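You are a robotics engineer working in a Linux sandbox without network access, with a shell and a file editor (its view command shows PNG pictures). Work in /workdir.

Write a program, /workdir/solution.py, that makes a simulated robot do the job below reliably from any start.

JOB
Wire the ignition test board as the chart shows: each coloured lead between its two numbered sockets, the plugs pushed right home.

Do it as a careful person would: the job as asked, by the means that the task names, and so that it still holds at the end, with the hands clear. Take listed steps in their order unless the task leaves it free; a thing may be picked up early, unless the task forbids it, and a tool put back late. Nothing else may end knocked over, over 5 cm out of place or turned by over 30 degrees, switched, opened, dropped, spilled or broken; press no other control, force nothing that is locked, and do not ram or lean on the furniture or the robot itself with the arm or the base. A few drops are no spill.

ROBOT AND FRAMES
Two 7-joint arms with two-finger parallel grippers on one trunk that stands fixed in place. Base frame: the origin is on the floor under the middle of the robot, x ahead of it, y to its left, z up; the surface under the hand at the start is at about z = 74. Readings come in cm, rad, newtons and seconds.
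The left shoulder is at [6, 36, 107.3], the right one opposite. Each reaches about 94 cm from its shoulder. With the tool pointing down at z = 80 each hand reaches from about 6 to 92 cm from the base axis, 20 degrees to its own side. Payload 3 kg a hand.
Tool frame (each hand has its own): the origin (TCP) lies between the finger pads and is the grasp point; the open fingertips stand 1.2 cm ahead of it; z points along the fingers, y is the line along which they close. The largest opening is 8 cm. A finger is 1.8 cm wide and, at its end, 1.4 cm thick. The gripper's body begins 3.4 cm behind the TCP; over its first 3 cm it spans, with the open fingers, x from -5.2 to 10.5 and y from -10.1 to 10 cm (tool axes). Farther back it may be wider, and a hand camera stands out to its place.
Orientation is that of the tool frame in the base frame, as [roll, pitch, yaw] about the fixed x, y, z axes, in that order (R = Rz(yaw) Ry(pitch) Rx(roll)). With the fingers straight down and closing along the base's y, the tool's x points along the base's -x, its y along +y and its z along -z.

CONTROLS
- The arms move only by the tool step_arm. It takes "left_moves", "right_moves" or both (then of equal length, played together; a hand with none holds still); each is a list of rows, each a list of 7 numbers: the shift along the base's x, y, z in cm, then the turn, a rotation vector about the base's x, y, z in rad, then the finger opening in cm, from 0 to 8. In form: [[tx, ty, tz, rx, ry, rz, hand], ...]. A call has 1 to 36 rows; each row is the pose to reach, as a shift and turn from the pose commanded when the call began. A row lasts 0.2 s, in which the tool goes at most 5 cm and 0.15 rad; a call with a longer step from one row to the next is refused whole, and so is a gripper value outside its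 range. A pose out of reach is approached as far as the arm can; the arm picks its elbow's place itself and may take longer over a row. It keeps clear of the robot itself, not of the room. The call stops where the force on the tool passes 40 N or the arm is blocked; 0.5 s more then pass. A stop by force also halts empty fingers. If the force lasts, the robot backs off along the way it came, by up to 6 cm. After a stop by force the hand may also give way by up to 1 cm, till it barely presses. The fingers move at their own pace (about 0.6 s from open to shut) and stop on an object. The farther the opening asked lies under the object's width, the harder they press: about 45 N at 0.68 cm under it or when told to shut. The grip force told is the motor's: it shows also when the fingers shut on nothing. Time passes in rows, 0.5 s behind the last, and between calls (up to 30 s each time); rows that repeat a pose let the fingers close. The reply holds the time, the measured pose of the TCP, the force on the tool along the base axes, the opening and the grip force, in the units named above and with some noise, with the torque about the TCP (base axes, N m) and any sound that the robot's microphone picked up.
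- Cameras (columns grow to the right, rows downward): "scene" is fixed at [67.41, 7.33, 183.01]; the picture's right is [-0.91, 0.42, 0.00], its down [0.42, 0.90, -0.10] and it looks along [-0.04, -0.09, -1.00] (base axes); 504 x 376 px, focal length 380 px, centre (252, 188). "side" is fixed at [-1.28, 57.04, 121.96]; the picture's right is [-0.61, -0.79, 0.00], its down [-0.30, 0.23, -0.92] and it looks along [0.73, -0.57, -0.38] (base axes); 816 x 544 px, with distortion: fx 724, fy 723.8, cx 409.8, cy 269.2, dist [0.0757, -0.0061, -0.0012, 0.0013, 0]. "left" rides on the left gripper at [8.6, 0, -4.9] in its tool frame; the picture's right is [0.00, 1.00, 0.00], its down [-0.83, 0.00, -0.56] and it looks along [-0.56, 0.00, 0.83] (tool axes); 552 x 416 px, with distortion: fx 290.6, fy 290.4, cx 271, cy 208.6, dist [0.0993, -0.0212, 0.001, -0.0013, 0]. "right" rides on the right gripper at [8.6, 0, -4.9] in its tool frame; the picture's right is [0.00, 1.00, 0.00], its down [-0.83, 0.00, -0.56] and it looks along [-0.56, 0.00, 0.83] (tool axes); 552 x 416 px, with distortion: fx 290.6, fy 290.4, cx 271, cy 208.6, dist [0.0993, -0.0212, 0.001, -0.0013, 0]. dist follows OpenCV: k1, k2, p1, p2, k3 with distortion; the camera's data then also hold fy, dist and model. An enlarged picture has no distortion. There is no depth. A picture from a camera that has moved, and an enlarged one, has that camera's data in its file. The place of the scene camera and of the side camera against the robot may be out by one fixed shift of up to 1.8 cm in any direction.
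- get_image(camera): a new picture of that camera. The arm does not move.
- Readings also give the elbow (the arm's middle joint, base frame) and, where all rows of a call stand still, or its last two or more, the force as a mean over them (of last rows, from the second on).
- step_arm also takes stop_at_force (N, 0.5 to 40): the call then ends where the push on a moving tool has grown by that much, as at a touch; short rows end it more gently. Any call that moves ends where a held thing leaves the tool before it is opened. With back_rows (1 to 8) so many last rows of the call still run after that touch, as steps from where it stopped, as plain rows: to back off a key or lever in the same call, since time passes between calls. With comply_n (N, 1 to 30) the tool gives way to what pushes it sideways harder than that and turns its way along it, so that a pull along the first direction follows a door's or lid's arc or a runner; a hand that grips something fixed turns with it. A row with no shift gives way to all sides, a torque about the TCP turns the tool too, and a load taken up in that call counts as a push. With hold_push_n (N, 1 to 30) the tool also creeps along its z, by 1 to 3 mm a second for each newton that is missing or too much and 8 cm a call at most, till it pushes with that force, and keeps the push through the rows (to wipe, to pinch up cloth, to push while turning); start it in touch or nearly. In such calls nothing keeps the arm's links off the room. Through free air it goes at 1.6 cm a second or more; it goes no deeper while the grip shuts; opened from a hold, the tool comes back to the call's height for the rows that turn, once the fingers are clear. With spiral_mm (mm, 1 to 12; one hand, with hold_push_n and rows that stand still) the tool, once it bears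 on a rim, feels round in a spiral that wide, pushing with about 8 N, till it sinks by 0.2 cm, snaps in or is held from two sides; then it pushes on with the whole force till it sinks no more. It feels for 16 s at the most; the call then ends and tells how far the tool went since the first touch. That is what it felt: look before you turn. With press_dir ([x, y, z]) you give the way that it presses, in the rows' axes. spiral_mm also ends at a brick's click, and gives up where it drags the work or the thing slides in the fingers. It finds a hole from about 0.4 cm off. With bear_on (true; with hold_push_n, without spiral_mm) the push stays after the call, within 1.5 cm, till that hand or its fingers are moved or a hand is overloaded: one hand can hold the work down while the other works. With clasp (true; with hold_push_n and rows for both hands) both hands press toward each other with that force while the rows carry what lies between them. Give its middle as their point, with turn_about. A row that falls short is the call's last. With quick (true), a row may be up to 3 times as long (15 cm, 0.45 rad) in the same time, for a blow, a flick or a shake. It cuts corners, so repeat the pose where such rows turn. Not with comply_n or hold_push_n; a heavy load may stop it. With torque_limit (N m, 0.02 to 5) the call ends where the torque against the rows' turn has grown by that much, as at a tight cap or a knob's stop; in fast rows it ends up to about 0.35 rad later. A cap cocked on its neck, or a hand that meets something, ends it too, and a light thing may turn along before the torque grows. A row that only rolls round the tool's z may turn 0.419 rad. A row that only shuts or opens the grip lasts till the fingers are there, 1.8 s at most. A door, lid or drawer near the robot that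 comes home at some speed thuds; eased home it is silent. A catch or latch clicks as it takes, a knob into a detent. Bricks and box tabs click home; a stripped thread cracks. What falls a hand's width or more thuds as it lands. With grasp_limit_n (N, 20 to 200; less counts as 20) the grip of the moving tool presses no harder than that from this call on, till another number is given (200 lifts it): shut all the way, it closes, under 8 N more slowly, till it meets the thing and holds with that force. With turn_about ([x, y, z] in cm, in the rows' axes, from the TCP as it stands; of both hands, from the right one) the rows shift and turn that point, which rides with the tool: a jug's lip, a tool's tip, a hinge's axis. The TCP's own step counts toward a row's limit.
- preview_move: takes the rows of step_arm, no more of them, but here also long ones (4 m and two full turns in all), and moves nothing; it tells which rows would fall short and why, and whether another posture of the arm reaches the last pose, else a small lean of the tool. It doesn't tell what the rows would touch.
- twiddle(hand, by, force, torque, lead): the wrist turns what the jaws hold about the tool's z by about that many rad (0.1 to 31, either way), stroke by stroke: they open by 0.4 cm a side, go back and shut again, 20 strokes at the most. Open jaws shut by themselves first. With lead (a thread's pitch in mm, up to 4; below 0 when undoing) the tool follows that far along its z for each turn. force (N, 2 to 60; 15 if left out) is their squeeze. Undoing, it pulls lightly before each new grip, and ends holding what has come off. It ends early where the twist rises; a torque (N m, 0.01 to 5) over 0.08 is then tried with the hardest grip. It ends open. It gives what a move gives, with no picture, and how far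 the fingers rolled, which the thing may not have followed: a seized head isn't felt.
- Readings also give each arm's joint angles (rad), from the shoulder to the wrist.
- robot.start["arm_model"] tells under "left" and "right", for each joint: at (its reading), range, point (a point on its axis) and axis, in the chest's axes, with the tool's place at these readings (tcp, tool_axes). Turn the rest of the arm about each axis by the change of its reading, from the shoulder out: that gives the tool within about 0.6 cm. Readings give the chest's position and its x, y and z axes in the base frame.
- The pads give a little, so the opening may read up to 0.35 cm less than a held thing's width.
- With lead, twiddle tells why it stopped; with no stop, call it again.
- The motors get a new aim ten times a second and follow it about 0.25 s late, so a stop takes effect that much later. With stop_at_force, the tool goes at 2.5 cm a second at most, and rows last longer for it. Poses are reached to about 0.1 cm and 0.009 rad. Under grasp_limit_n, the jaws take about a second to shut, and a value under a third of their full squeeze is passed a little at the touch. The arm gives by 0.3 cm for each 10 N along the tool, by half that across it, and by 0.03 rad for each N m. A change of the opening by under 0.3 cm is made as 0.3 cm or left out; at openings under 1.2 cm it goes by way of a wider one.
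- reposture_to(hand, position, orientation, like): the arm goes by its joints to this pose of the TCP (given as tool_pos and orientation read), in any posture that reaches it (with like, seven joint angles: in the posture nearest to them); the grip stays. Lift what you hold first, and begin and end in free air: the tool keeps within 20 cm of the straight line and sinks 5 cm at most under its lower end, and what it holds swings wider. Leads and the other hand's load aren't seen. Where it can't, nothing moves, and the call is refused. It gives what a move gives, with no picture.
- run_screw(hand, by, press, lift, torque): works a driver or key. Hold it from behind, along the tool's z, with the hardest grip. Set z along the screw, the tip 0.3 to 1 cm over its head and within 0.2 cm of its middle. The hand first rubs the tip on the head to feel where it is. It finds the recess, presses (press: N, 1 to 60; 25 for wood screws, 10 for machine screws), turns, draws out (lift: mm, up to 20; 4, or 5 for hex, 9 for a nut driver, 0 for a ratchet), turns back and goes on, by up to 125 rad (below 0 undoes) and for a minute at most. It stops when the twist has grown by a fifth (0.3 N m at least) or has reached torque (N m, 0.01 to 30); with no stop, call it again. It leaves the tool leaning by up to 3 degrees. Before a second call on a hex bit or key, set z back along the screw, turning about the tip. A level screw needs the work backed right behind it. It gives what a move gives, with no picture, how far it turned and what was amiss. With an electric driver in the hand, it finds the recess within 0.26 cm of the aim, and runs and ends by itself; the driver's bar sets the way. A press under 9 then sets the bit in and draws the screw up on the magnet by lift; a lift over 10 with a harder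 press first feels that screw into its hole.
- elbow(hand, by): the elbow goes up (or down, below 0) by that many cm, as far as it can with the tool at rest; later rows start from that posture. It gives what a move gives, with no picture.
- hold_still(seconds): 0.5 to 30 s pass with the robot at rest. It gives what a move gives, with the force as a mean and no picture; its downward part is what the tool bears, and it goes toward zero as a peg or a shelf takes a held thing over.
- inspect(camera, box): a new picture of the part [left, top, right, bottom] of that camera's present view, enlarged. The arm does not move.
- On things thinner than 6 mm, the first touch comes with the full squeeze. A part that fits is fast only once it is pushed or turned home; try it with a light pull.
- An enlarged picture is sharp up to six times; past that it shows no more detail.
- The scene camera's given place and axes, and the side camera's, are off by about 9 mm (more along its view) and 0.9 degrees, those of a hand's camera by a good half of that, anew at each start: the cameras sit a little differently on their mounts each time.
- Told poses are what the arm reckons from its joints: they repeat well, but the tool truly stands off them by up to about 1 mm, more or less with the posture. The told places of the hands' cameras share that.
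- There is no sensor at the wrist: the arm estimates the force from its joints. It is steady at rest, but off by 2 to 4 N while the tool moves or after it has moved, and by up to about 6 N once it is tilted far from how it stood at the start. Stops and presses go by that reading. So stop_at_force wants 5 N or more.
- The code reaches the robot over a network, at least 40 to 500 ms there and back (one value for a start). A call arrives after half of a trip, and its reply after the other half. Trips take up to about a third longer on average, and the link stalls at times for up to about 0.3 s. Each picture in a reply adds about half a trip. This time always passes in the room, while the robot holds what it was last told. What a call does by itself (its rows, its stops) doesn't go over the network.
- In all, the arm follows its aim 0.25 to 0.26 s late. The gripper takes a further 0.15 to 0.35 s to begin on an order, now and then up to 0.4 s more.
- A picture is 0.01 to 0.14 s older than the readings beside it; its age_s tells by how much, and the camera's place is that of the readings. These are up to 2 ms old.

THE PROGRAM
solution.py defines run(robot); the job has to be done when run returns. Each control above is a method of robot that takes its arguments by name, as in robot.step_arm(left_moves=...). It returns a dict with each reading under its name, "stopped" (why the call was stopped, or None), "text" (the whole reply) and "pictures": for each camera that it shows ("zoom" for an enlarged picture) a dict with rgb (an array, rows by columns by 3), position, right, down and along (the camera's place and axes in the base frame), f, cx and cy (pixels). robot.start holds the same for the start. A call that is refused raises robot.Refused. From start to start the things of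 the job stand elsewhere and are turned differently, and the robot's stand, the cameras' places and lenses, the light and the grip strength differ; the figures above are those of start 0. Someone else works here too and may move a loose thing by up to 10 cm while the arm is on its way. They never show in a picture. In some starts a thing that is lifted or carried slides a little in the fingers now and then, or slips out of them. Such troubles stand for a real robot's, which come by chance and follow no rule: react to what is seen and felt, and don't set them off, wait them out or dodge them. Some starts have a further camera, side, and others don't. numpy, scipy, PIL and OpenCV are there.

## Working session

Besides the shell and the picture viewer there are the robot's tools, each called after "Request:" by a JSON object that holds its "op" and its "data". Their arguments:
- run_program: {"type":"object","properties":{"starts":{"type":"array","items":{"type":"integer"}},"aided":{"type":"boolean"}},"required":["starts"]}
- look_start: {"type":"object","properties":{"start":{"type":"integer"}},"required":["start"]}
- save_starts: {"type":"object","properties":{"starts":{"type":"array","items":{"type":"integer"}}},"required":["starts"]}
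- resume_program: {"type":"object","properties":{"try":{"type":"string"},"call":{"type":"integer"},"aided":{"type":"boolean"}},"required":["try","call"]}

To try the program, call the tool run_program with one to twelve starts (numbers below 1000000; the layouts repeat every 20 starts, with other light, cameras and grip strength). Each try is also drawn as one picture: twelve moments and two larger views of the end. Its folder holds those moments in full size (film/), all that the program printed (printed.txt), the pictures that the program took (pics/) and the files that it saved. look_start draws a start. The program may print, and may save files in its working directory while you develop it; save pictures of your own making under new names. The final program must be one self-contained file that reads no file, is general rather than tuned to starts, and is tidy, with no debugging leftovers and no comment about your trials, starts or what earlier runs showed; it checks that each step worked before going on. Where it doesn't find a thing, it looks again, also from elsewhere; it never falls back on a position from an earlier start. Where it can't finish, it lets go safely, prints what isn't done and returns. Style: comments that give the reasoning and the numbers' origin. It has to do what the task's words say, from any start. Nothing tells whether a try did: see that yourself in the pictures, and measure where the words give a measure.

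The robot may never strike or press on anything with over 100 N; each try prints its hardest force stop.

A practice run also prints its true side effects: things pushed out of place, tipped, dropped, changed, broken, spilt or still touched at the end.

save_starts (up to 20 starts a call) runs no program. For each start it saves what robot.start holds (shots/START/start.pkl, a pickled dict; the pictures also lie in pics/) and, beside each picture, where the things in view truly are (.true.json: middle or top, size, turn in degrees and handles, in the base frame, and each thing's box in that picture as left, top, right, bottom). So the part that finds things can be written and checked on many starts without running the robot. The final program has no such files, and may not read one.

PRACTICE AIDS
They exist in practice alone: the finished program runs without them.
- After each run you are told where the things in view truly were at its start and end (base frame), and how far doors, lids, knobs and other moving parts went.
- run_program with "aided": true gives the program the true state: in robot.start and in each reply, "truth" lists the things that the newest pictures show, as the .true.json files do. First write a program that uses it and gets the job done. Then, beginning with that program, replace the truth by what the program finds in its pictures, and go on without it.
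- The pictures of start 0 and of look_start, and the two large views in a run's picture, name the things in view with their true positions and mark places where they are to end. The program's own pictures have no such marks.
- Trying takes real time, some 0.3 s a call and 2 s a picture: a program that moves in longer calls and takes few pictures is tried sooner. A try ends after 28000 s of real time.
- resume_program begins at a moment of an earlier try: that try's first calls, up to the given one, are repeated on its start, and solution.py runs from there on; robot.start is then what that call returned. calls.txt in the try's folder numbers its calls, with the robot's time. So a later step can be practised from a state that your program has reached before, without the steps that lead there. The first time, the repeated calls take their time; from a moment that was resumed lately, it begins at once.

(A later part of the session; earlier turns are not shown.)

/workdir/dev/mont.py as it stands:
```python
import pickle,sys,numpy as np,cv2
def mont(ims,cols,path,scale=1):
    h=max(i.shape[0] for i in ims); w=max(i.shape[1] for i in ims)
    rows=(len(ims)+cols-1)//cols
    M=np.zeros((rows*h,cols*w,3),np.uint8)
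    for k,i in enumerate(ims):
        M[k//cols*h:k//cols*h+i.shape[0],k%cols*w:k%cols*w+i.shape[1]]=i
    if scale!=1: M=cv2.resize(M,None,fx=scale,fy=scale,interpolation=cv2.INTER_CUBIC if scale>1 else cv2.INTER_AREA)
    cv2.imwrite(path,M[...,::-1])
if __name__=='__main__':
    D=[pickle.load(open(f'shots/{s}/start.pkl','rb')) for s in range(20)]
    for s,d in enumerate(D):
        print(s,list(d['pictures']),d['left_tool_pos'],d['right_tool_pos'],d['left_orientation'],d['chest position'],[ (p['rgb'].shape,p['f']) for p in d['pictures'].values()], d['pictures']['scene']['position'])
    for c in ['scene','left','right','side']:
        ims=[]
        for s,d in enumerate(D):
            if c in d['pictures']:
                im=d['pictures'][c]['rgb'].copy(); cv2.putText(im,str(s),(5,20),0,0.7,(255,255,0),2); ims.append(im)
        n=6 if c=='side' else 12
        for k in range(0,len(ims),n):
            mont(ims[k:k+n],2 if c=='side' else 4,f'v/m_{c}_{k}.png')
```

View /workdir/v/m_scene_0.png

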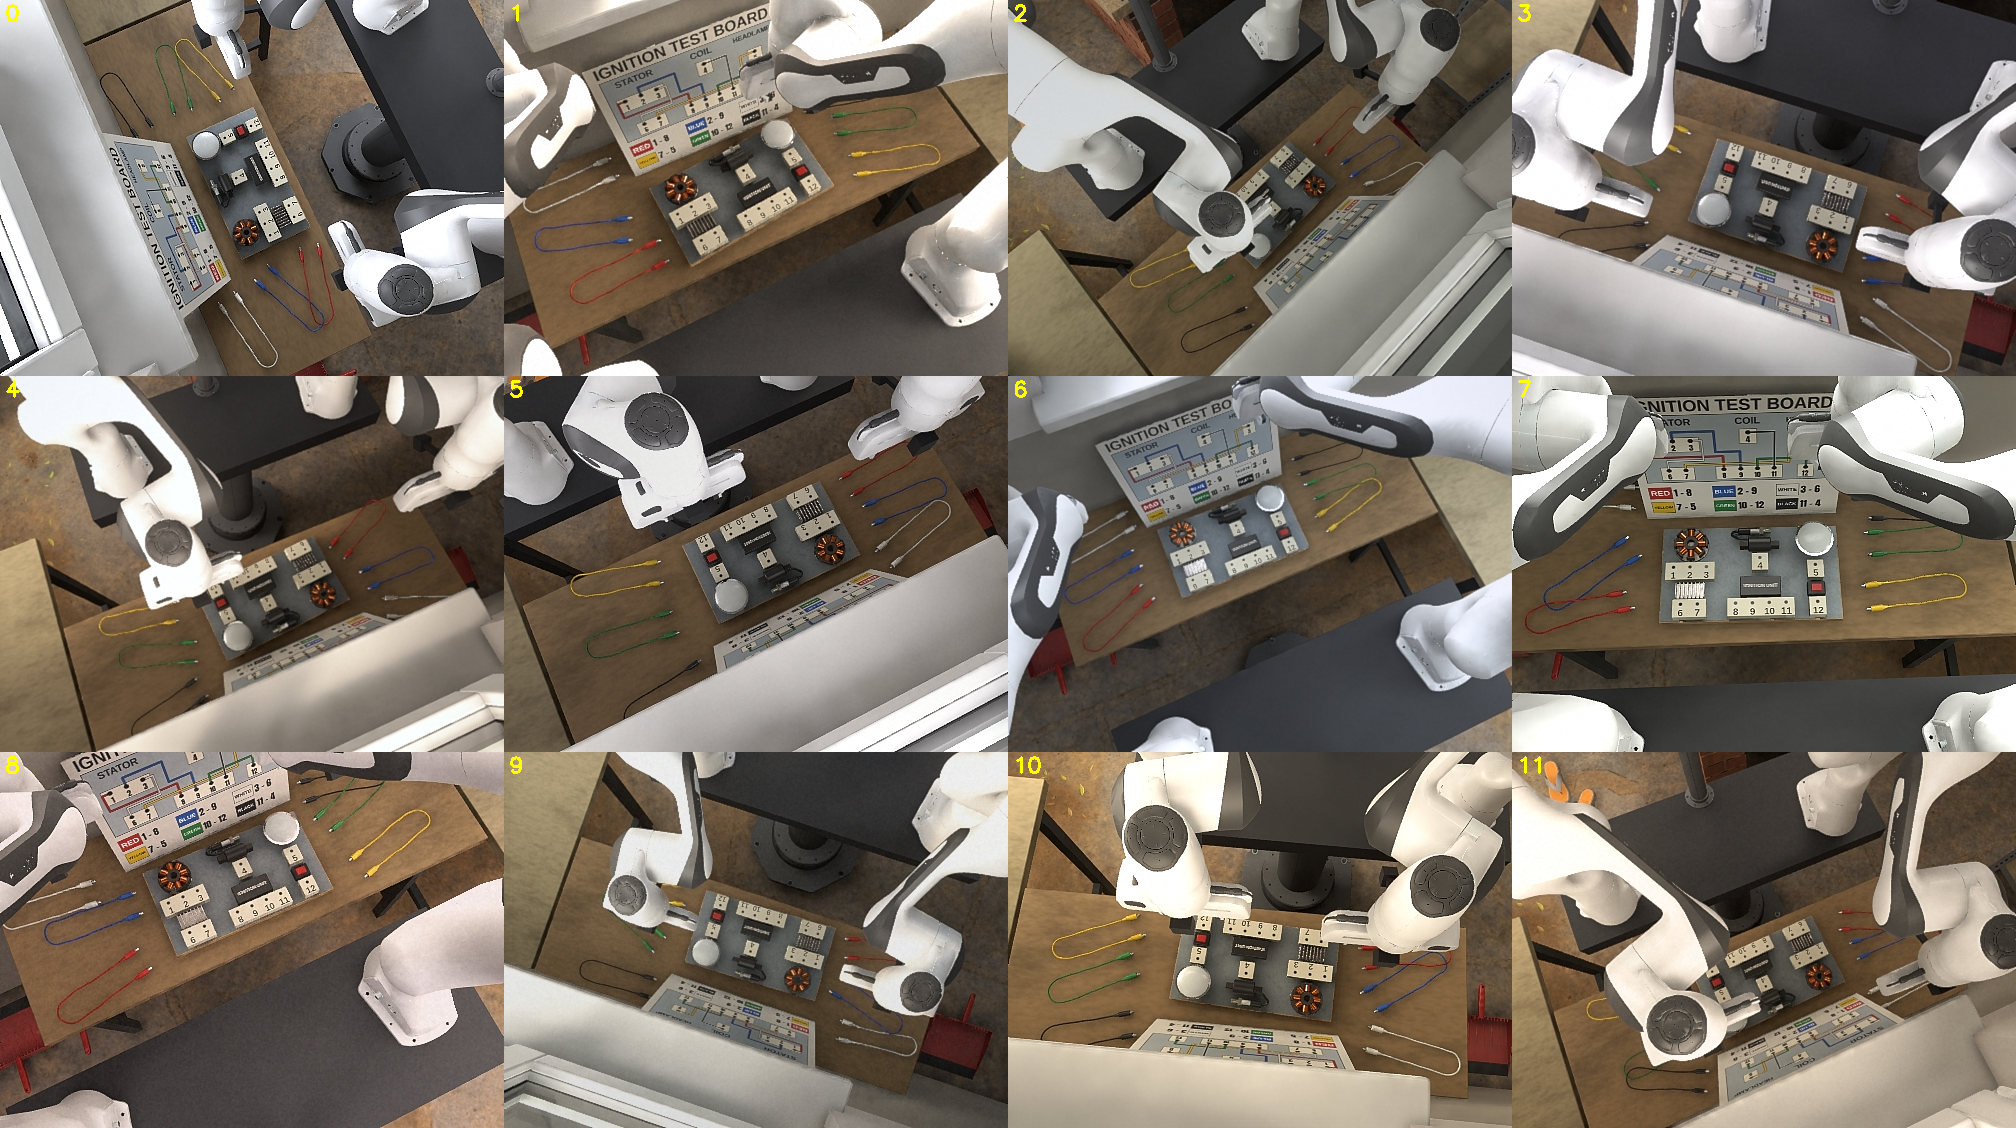

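View /workdir/v/m_side_0.png

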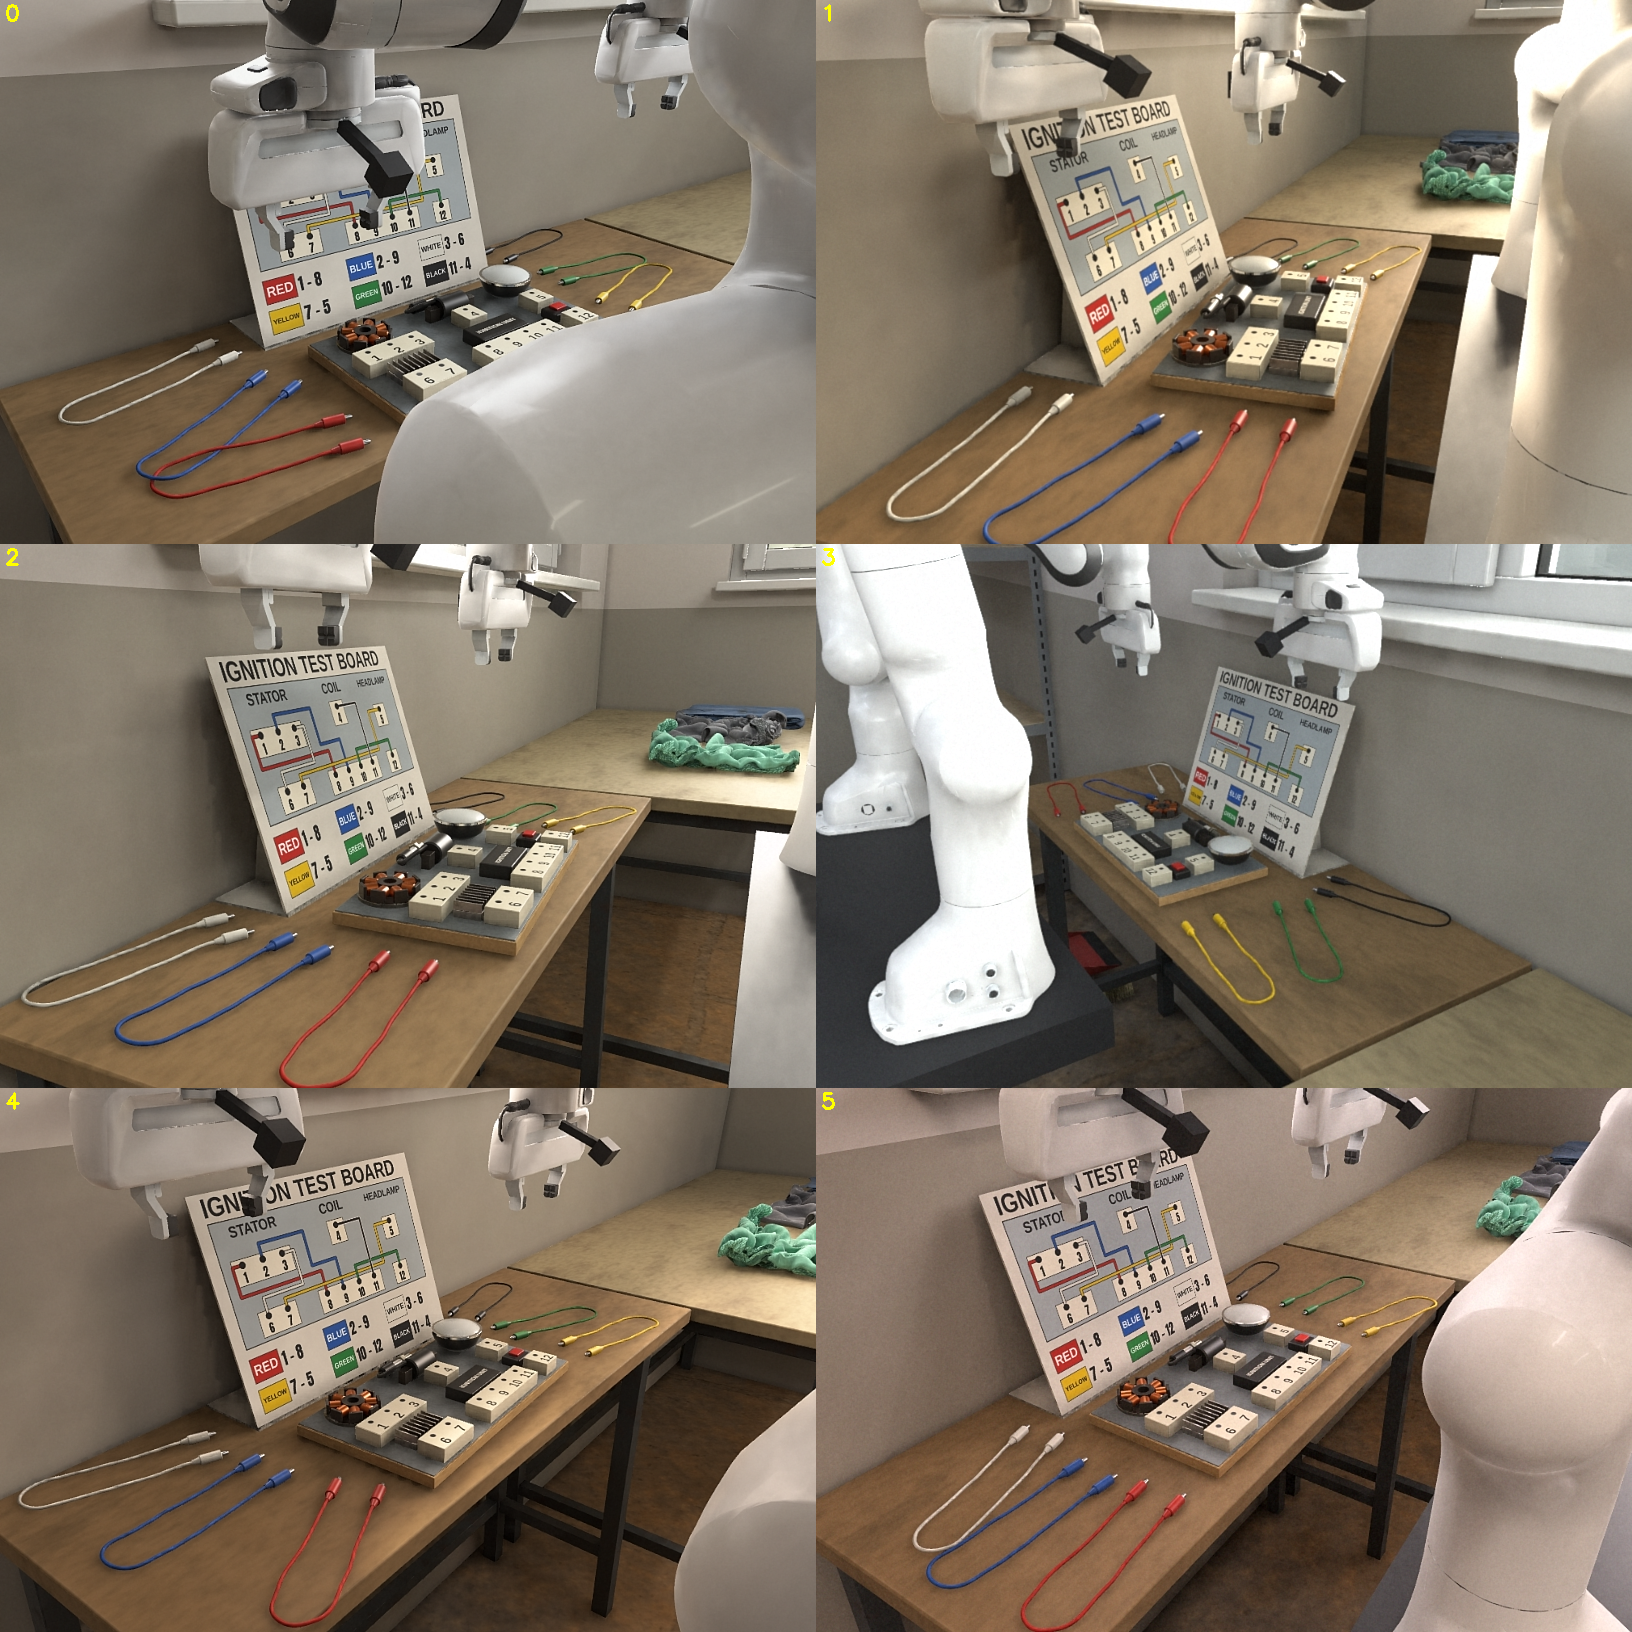

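View /workdir/v/m_right_0.png

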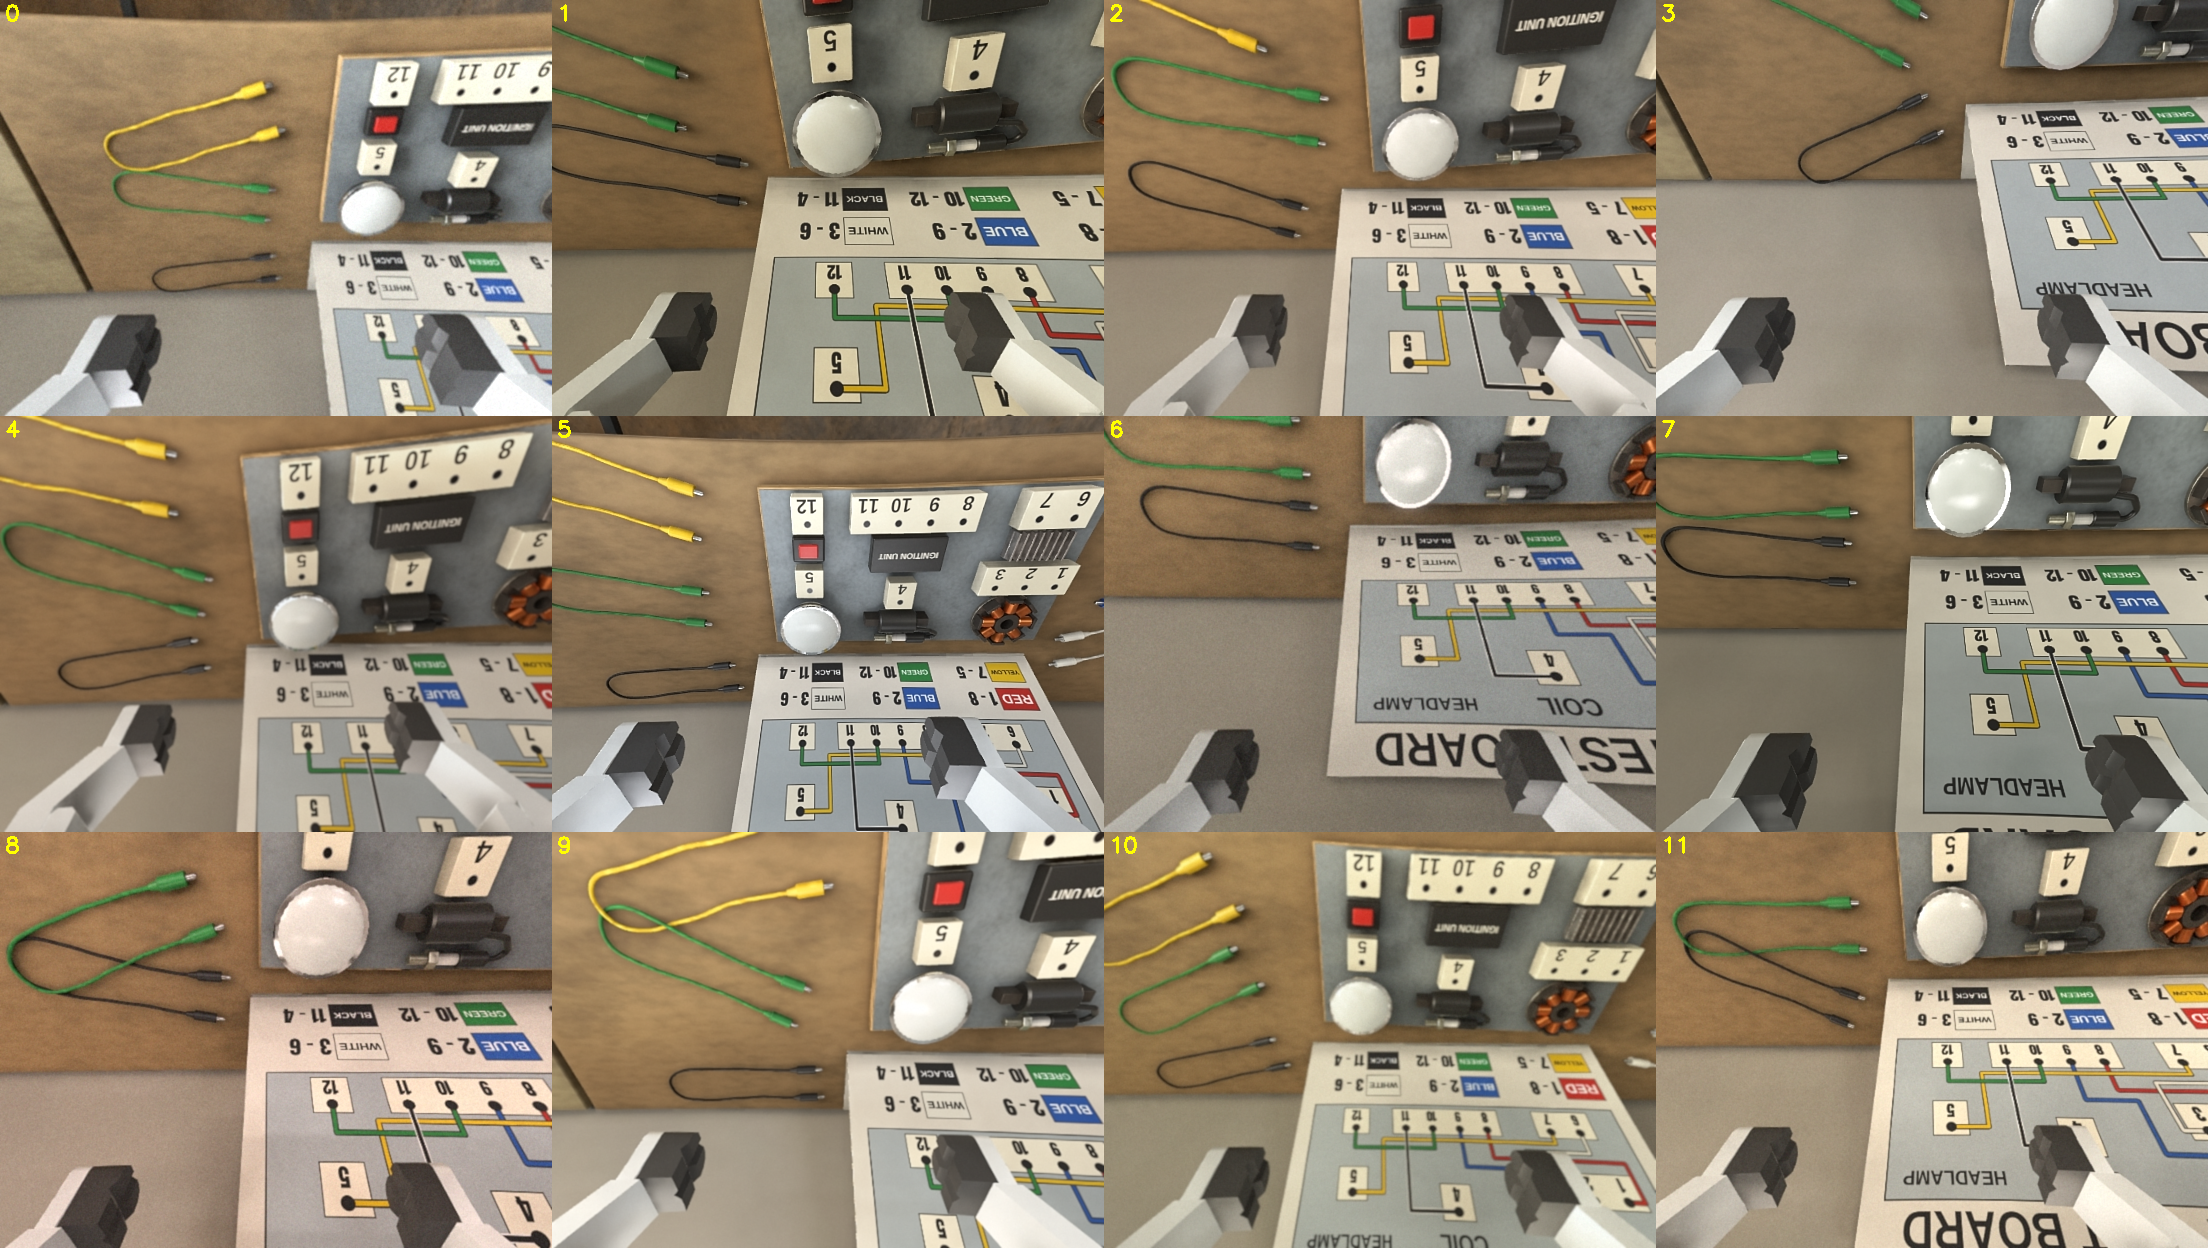

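View /workdir/v/m_left_12.png

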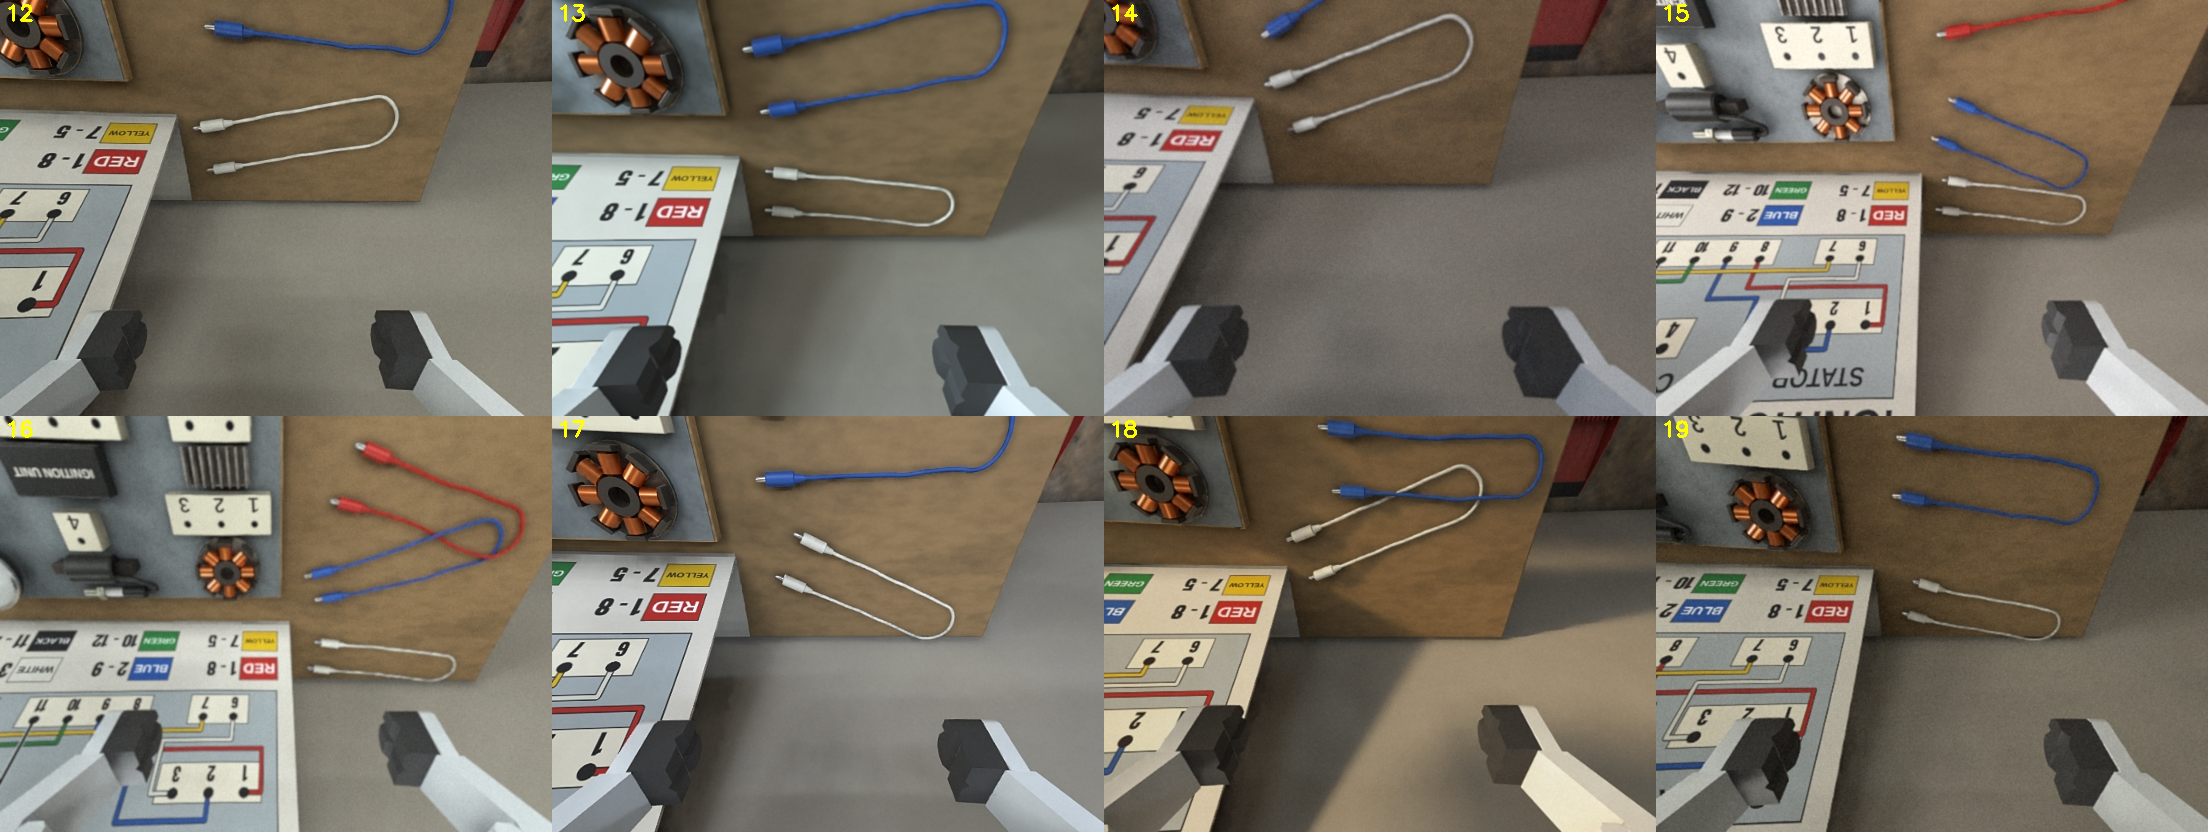

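```bash
cd /workdir; cat > dev/truths.py <<'E'
import json,glob,numpy as np
names=set()
for s in range(20):
    T={}
    for f in glob.glob(f'shots/{s}/pics/*.true.json'):
        for t in json.load(open(f))['things']:
            names.add(t['name'])
            T[(t['name'],tuple(t['centre']))]=t
    print(s,end=' ')
    for c in 'red blue white yellow green black'.split():
        P=sorted([(k[1],t['yaw']) for k,t in T.items() if k[0]==c+' plug'])
        print(c[:3],' '.join('(%.0f,%.0f,%+.0f)'%(p[0],p[1],(y+90)%180-90) for p,y in P),end=' ')
    print([ (p[2]) for p,y in P])
print(names)
E
python3 dev/truths.py
```

```text
0 red (53,21,-13) (58,20,-13) blu (67,21,+24) (72,23,+25) whi (78,23,+10) (84,24,+11) yel (56,-32,+17) (61,-31,+17) gre (68,-32,-7) (73,-33,-7) bla  []
1 red (31,20,+1) (36,21,+2) blu (39,26,-18) (44,24,-19) whi (55,24,+1) (60,24,+1) yel (30,-31,-16) (35,-32,-16) gre (42,-32,-17) (47,-34,-17) bla  []
2 red (43,19,+3) (48,19,+4) blu (54,20,-10) (59,20,-10) whi (64,21,-27) (69,18,-27) yel (42,-36,-20) (46,-37,-19) gre (51,-32,-9) (56,-32,-9) bla  []
3 red (33,17,-14) (38,15,-14) blu (49,13,+13) (54,14,+13) whi (58,18,-18) (63,16,-17) yel (33,-39,-8) (38,-40,-8) gre (48,-41,-24) (53,-43,-24) bla  []
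4 red (52,14,+25) (56,17,+25) blu (63,19,+0) (68,19,-1) whi (72,21,-21) (77,19,-21) yel (50,-36,-11) (55,-37,-10) gre (62,-35,-18) (67,-36,-18) bla  []
5 red (39,34,+5) (45,34,+5) blu (49,36,-4) (54,35,-3) whi (60,33,+14) (64,34,+14) yel (39,-19,-16) (44,-20,-16) gre (51,-21,-8) (56,-22,-8) bla  []
6 red (43,30,+21) (47,32,+21) blu (53,30,+8) (58,31,+8) whi (64,28,+8) (70,28,+9) yel (42,-25,+14) (47,-24,+12) gre (52,-26,+1) (57,-26,-2) bla  []
7 red (32,32,+9) (36,34,+9) blu (43,31,+31) (48,34,+36) whi (56,33,-6) (61,32,-6) yel (31,-20,+6) (36,-20,+7) gre (43,-22,+3) (48,-22,+3) bla  []
8 red (30,13,+10) (35,14,+11) blu (42,10,-5) (48,10,-4) whi (49,18,-7) (54,17,-8) yel (29,-42,+14) (34,-41,+15) gre (42,-40,+13) (46,-38,+15) bla  []
9 red (43,21,+16) (48,22,+16) blu (54,23,-18) (59,21,-13) whi (66,26,-2) (70,27,+7) yel (44,-30,+14) (49,-28,+9) gre (58,-31,-21) (63,-32,-26) bla  []
10 red (42,14,+6) (47,15,+14) blu (52,14,+33) (56,18,+31) whi (61,17,-12) (66,16,-12) yel (40,-43,+23) (45,-41,+23) gre (49,-43,+26) (54,-41,+26) bla  []
11 red (36,25,-23) (40,23,-21) blu (45,24,-8) (50,24,-2) whi (59,23,+4) (64,23,+4) yel (35,-32,-13) (40,-34,-13) gre (49,-29,+3) (54,-28,+0) bla  []
12 red (30,22,-15) (35,20,-15) blu (40,20,-6) (45,19,-6) whi (54,17,+9) (59,18,+10) yel (30,-35,+22) (34,-33,+23) gre (43,-33,+6) (48,-33,+6) bla  []
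13 red (38,18,+8) (43,18,+8) blu (48,17,+9) (53,18,+9) whi (60,18,-7) (65,17,-7) yel (34,-34,+12) (39,-32,+12) gre (44,-34,-7) (49,-36,-17) bla  []
14 red (30,29,-27) (34,27,-29) blu (42,25,+31) (46,28,+26) whi (51,27,+18) (56,28,+18) yel (30,-26,-17) (35,-28,-16) gre (42,-25,+18) (47,-24,+18) bla  []
15 red (36,11,+8) (41,12,+8) blu (49,13,-23) (54,11,-22) whi (59,13,-9) (64,12,-9) yel (36,-43,+13) (41,-42,+13) gre (46,-39,+10) (51,-38,+10) bla  []
16 red (38,31,-19) (42,29,-13) blu (50,27,+15) (54,28,+10) whi (62,29,-8) (67,28,-8) yel (34,-26,-10) (39,-26,-9) gre (45,-27,-3) (50,-27,-3) bla  []
17 red (29,19,-15) (34,18,-15) blu (41,18,+2) (46,18,+2) whi (52,21,-27) (56,19,-26) yel (31,-34,-20) (36,-36,-20) gre (41,-37,-3) (46,-37,-3) bla  []
18 red (46,18,+5) (51,19,+5) blu (54,21,-5) (59,22,+2) whi (64,16,+20) (69,18,+22) yel (47,-35,-34) (51,-38,-34) gre (58,-32,-16) (63,-33,-16) bla  []
19 red (33,13,+2) (38,13,+2) blu (45,14,-9) (50,13,-9) whi (61,15,-18) (66,13,-18) yel (35,-43,+12) (40,-41,+1) gre (46,-38,-26) (51,-40,-24) bla  []
{'red plug', 'green plug', 'red lead', 'green lead', 'white lead', 'black lead', 'white plug', 'blue lead', 'yellow plug', 'blue plug', 'yellow lead'}
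```

```bash
cd /workdir; cat > dev/base0.py <<'E'
import numpy as np, pickle, os, time
from scipy.spatial.transform import Rotation as Rot
DOWN=np.diag([-1.,1,-1])
def rz(a): return Rot.from_euler('z',a,degrees=True).as_matrix()
def ry(a): return Rot.from_euler('y',a,degrees=True).as_matrix()
def rx(a): return Rot.from_euler('x',a,degrees=True).as_matrix()
def ori(yaw,lean):
    # lean>0: fingers point away from camera side (camera low); lean<0 camera high
    return rz(yaw)@ry(-lean)@DOWN
class X:
    def __init__(s,robot):
        s.r=robot; s.last=robot.start; s.g={h:robot.start[h+'_width'] for h in('left','right')}; s.log=[]
        s.g={h:min(8,v) for h,v in s.g.items()}
    def pose(s,h):
        return np.array(s.last[h+'_tool_pos']),Rot.from_euler('xyz',s.last[h+'_orientation']).as_matrix()
    def go(s,h,p=None,R=None,g=None,v=3.,n=None,show=True,hold=0,**kw):
        p0,R0=s.pose(h)
        p=p0 if p is None else np.array(p,float); R=R0 if R is None else R
        if g is not None: s.g[h]=g
        rv=Rot.from_matrix(R@R0.T).as_rotvec(); d=p-p0
        n=n or max(1,int(np.ceil(max(np.linalg.norm(d)/v,np.linalg.norm(rv)/.12))))
        rows=[[*map(float,d*k/n),*map(float,rv*k/n),s.g[h]] for k in range(1,n+1)]
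        rows+=[rows[-1]]*hold
        s.last=s.r.step_arm(**{h+'_moves':rows},**kw)
        if show:
            l=s.last
            print(h,'->',np.round(p,2),'got',l[h+'_tool_pos'],'rot err',np.round(Rot.from_matrix(s.pose(h)[1]@R.T).as_rotvec(),3),'F',l[h+'_contact_force'],'w',l[h+'_width'],l[h+'_grasp_force'],'q',l[h+'_joint angles'],'stop',l['stopped'],list(l.get('pictures',{})))
        return s.last
    def pic(s,c,box=None,tag=''):
        r=s.r.get_image(camera=c) if box is None else s.r.inspect(camera=c,box=box)
        s.log.append((tag,c,box,{k:v for k,v in r.items()}))
        return r
    def save(s): pickle.dump(s.log,open('log.pkl','wb'))
E
cat dev/base0.py > solution.py; cat >> solution.py <<'E'
def run(robot):
    print(os.getcwd(),os.path.exists('/workdir/dev/base0.py'))
    print(robot.start.get('truth'))
    x=X(robot)
    x.go('right',[40,-35,105])
    r=x.go('left',[55,-5,100],ori(0,-25))
    print(r['text'])
    r=x.pic('left'); print(r['text'], r.keys())
    r=x.pic('left',[0,0,276,208]); print(r['text'], {k:v for k,v in r['pictures']['zoom'].items() if k!='rgb'},r['pictures']['zoom']['rgb'].shape)
    x.go('left',[52,-5,92],ori(0,-25))
    x.pic('left')
    x.go('left',[46,22,86],ori(90,-45))
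    x.pic('left')
    x.pic('left',[176,100,376,250])
    x.pic('side')
    x.go('left',[40,15,95],ori(0,0))
    x.go('right',[40,-18,92],ori(90,50))
    x.pic('right')
    x.pic('right',[176,150,376,416])
    x.go('left',[40,15,95],ori(90,0),g=1.2)
    x.pic('right')
    x.pic('left')
    x.save()
E
```

```text
(no output)
```

Request:
{"op": "run_program", "data": {"starts": [2], "aided": true}}

```text
start 2: the program ran to its end; ended at 23 s after 17 calls; force stops 0; side effects: none; picture: runs/002_start2/film.png
truly, at the start (base frame, cm): red lead middle [44.7, 30.4, 74.3]; red plug middle [42.8, 18.7, 74.6], turned -177.0 degrees; red plug middle [48.0, 19.1, 74.6], turned 4.0 degrees; blue lead middle [58.8, 31.4, 74.3]; blue plug middle [54.2, 20.5, 74.6], turned 170.0 degrees; blue plug middle [59.3, 19.6, 74.6], turned 170.0 degrees; white lead middle [70.7, 30.4, 74.2]; white plug middle [64.5, 20.7, 74.6], turned 153.0 degrees; white plug middle [69.2, 18.3, 74.6], turned -27.0 degrees; yellow lead middle [40.1, -47.3, 74.3]; yellow plug middle [41.5, -35.6, 74.6], turned 160.0 degrees; yellow plug middle [46.4, -37.3, 74.6], turned -19.0 degrees; green lead middle [51.9, -43.5, 74.3]; green plug middle [51.2, -31.7, 74.6], turned 171.0 degrees; green plug middle [56.3, -32.5, 74.6], turned -9.0 degrees; black lead middle [64.1, -47.5, 74.3]
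truly, at the end (base frame, cm): red lead middle [44.7, 30.4, 74.3]; red plug middle [42.8, 18.7, 74.6], turned -177.0 degrees; red plug middle [48.0, 19.1, 74.6], turned 4.0 degrees; blue lead middle [58.8, 31.4, 74.3]; blue plug middle [54.2, 20.5, 74.6], turned 170.0 degrees; blue plug middle [59.3, 19.6, 74.6], turned 170.0 degrees; white lead middle [70.7, 30.4, 74.2]; white plug middle [64.5, 20.7, 74.6], turned 153.0 degrees; white plug middle [69.2, 18.3, 74.6], turned -27.0 degrees; yellow lead middle [40.1, -47.3, 74.3]; yellow plug middle [41.5, -35.6, 74.6], turned 160.0 degrees; yellow plug middle [46.4, -37.3, 74.6], turned -19.0 degrees; green lead middle [51.9, -43.5, 74.3]; green plug middle [51.2, -31.7, 74.6], turned 171.0 degrees; green plug middle [56.3, -32.5, 74.6], turned -9.0 degrees; black lead middle [64.1, -47.5, 74.3]
1, -47.5, 74.3], 'corners': [[69.7, -39.6, 74.6], [64.8, -37.9, 74.6], [59.8, -53.7, 74.2], [63.5, -55.0, 74.2]], 'top_z': 74.6}]
right -> [ 40. -35. 105.] got [40.0, -34.96, 104.98] rot err [ 0.001 -0.002 -0.   ] F [0.9, 0.5, -0.2] w 7.99 0.0 q [0.066, -0.641, -0.037, 2.73, -0.023, 1.051, 0.047] stop None []
left -> [ 55.  -5. 100.] got [54.93, -4.99, 100.06] rot err [ 0.004 -0.    -0.002] F [0.4, -0.3, 1.5] w 7.99 0.0 q [0.401, 0.588, 0.29, 1.405, 0.103, 1.517, 0.649] stop None []
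t: 4.6
left_tool_pos: [54.93, -4.99, 100.06]
left_orientation: [3.137, -0.436, 3.142]
left_contact_force: [0.4, -0.3, 1.5]
left_wrist_torque: [-0.06, 0.0, -0.06]
left_width: 7.99
left_grasp_force: 0.0
left_joint angles: [0.401, 0.588, 0.29, 1.405, 0.103, 1.517, 0.649]
left_elbow: [27.31, 24.41, 129.2]
right_tool_pos: [39.98, -34.97, 104.99]
right_orientation: [3.141, 0.0, 3.141]
right_contact_force: [-0.2, 0.4, -0.2]
right_wrist_torque: [0.01, -0.1, -0.01]
right_width: 7.99
right_grasp_force: 0.1
right_joint angles: [0.066, -0.639, -0.035, 2.728, -0.024, 1.052, 0.051]
right_elbow: [-6.2, -37.11, 137.6]
left joints allow a turn about the tool's z of: [4.712, -1.571]
chest position: [-0.02, -0.01, 107.28]
chest axes: [[1.0, 0.0, 0.0002], [0.0, 1.0, 0.0], [-0.0002, 0.0, 1.0]]
taken dict_keys(['stopped', 'text', 'taken', 'truth', 'pictures'])
2.09 times; it has an f, cx and cy of its own {'position': array([ 49.31,  -5.11, 108.13]), 'right': array([0.0018, 1.    , 0.0017]), 'down': array([ 0.9869, -0.0022,  0.161 ]), 'along': array([ 0.161 ,  0.0014, -0.9869]), 'f': 606.2, 'cx': 535.5, 'cy': 418.4, 'age_s': 0.04} (417, 552, 3)
left -> [52. -5. 92.] got [52.07, -5.06, 92.01] rot err [ 0.001 -0.    -0.002] F [1.0, -0.3, 1.9] w 7.99 0.0 q [0.412, 0.597, 0.291, 1.609, 0.11, 1.302, 0.634] stop None []
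left -> [46. 22. 86.] got [45.98, 22.05, 85.96] rot err [ 0.    -0.001  0.01 ] F [1.1, -0.8, 1.7] w 7.99 0.0 q [-0.04, 0.131, 0.171, 2.599, 1.286, 0.794, 0.586] stop None []
left -> [40. 15. 95.] got [39.93, 15.02, 95.04] rot err [ 0.007  0.002 -0.004] F [1.6, -0.9, 0.0] w 7.99 0.0 q [0.148, -0.269, 0.424, 2.69, 0.161, 0.709, 0.433] stop None []
right -> [ 40. -18.  92.] got [40.02, -18.0, 92.0] rot err [0.003 0.    0.006] F [-1.2, 0.6, -1.2] w 7.99 0.0 q [1.513, -0.745, -1.414, 2.89, 0.459, 0.311, -1.899] stop None []
left -> [40. 15. 95.] got [40.08, 15.0, 95.0] rot err [-0.    -0.004 -0.   ] F [1.1, 0.5, 0.0] w 1.19 0.1 q [-0.072, -0.304, 0.656, 2.688, 0.279, 0.714, 1.918] stop None []
```

```bash
cd /workdir; ls -R runs/002_start2; head -c 300 runs/002_start2/printed.txt; echo; cat runs/002_start2/calls.txt
```

```text
runs/002_start2:
calls.txt
film
film.png
log.pkl
pics
printed.txt
solution.py

runs/002_start2/film:
00_0s.png
01_0s.png
02_6s.png
03_6s.png
04_6s.png
05_14s.png
06_14s.png
07_22s.png
08_22s.png
09_22s.png
10_23s.png
11_23s.png

runs/002_start2/pics:
000_left.json
000_left.png
000_right.json
000_right.png
000_scene.json
000_scene.png
000_side.json
000_side.png
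003_left.json
003_left.png
004_zoom.json
004_zoom.png
007_left.json
007_left.png
009_left.json
009_left.png
010_zoom.json
010_zoom.png
011_side.json
011_side.png
015_right.json
015_right.png
016_zoom.json
016_zoom.png
019_right.json
019_right.png
020_left.json
020_left.png
/workdir/runs/002_start2 True
[{'name': 'red lead', 'centre': [44.7, 30.4, 74.3], 'corners': [[47.9, 21.2, 74.6], [46.3, 37.7, 74.2], [42.0, 37.1, 74.2], [42.7, 20.9, 74.6]], 'top_z': 74.6}, {'name': 'red plug', 'centre': [42.8, 18.7, 74.6], 'size': [1.2, 1.2, 4.5], 'yaw': -177.0, 'tilt': 90, 'foot_
1 2.0 s step_arm
2 4.6 s step_arm
3 4.8 s get_image
4 5.0 s inspect
5 6.3 s step_arm
6 6.5 s get_image
7 10.0 s step_arm
8 10.2 s get_image
9 10.4 s inspect
10 10.6 s get_image
11 14.4 s step_arm
12 18.2 s step_arm
13 18.4 s get_image
14 18.6 s inspect
15 22.2 s step_arm
16 22.4 s get_image
17 22.6 s get_image
```

View /workdir/runs/002_start2/film.png

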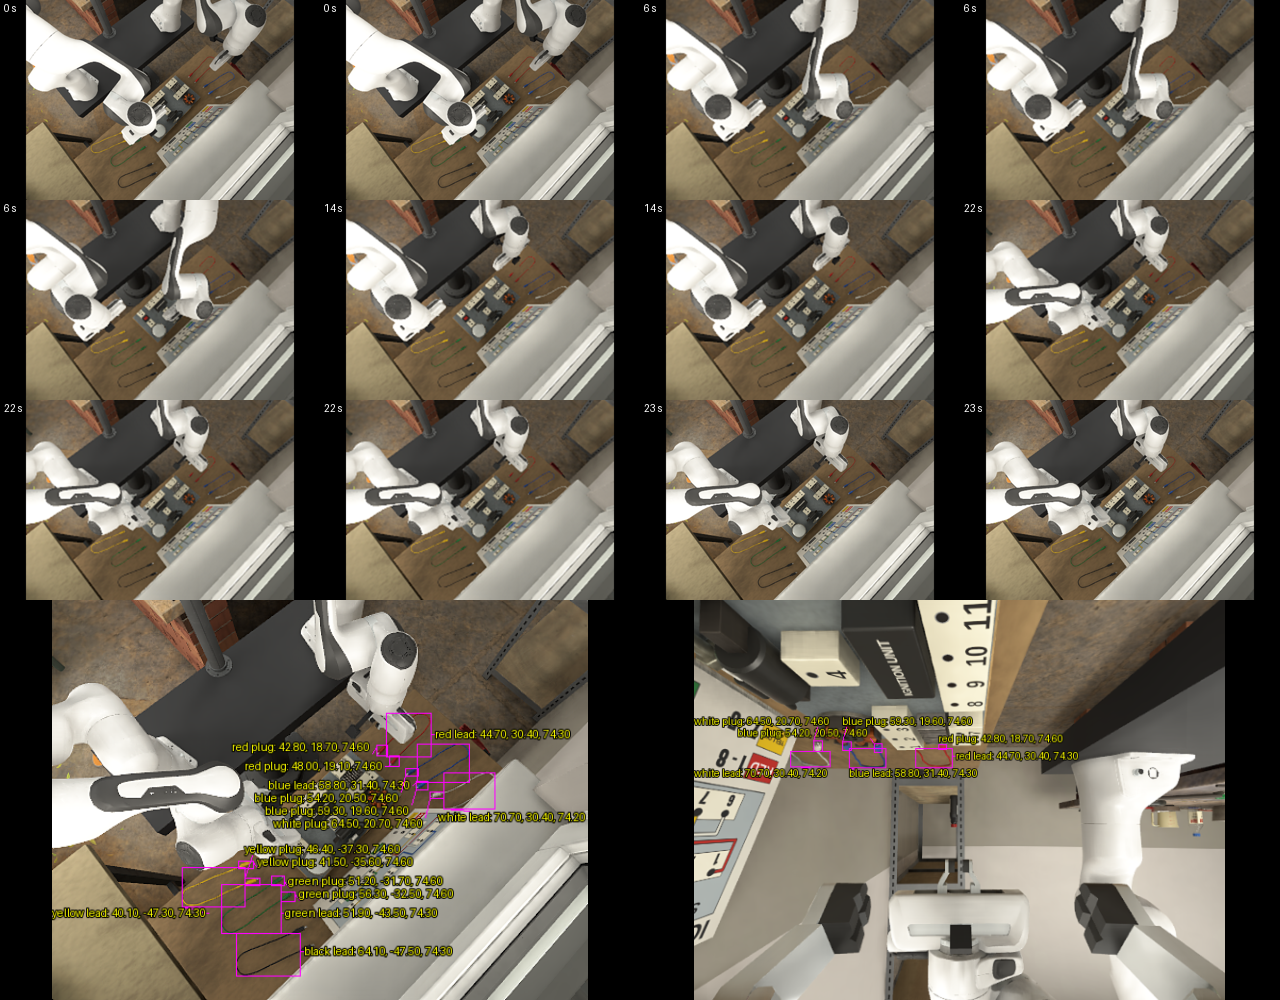

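```bash
cd /workdir; cat > dev/m.py <<'E'
import sys,cv2,numpy as np
sys.path.insert(0,'dev')
from mont import mont
# usage: m.py out cols scale files...
ims=[]
for f in sys.argv[4:]:
    im=cv2.imread(f)[...,::-1].copy(); cv2.putText(im,f.split('/')[-1][:-4],(3,12),0,0.45,(255,255,0),1); ims.append(im)
mont(ims,int(sys.argv[2]),sys.argv[1],float(sys.argv[3]))
E
P=runs/002_start2/pics; python3 dev/m.py v/a.png 3 1 $P/003_left.png $P/007_left.png $P/009_left.png $P/010_zoom.png $P/015_right.png $P/019_right.png
```

```text
(no output)
```

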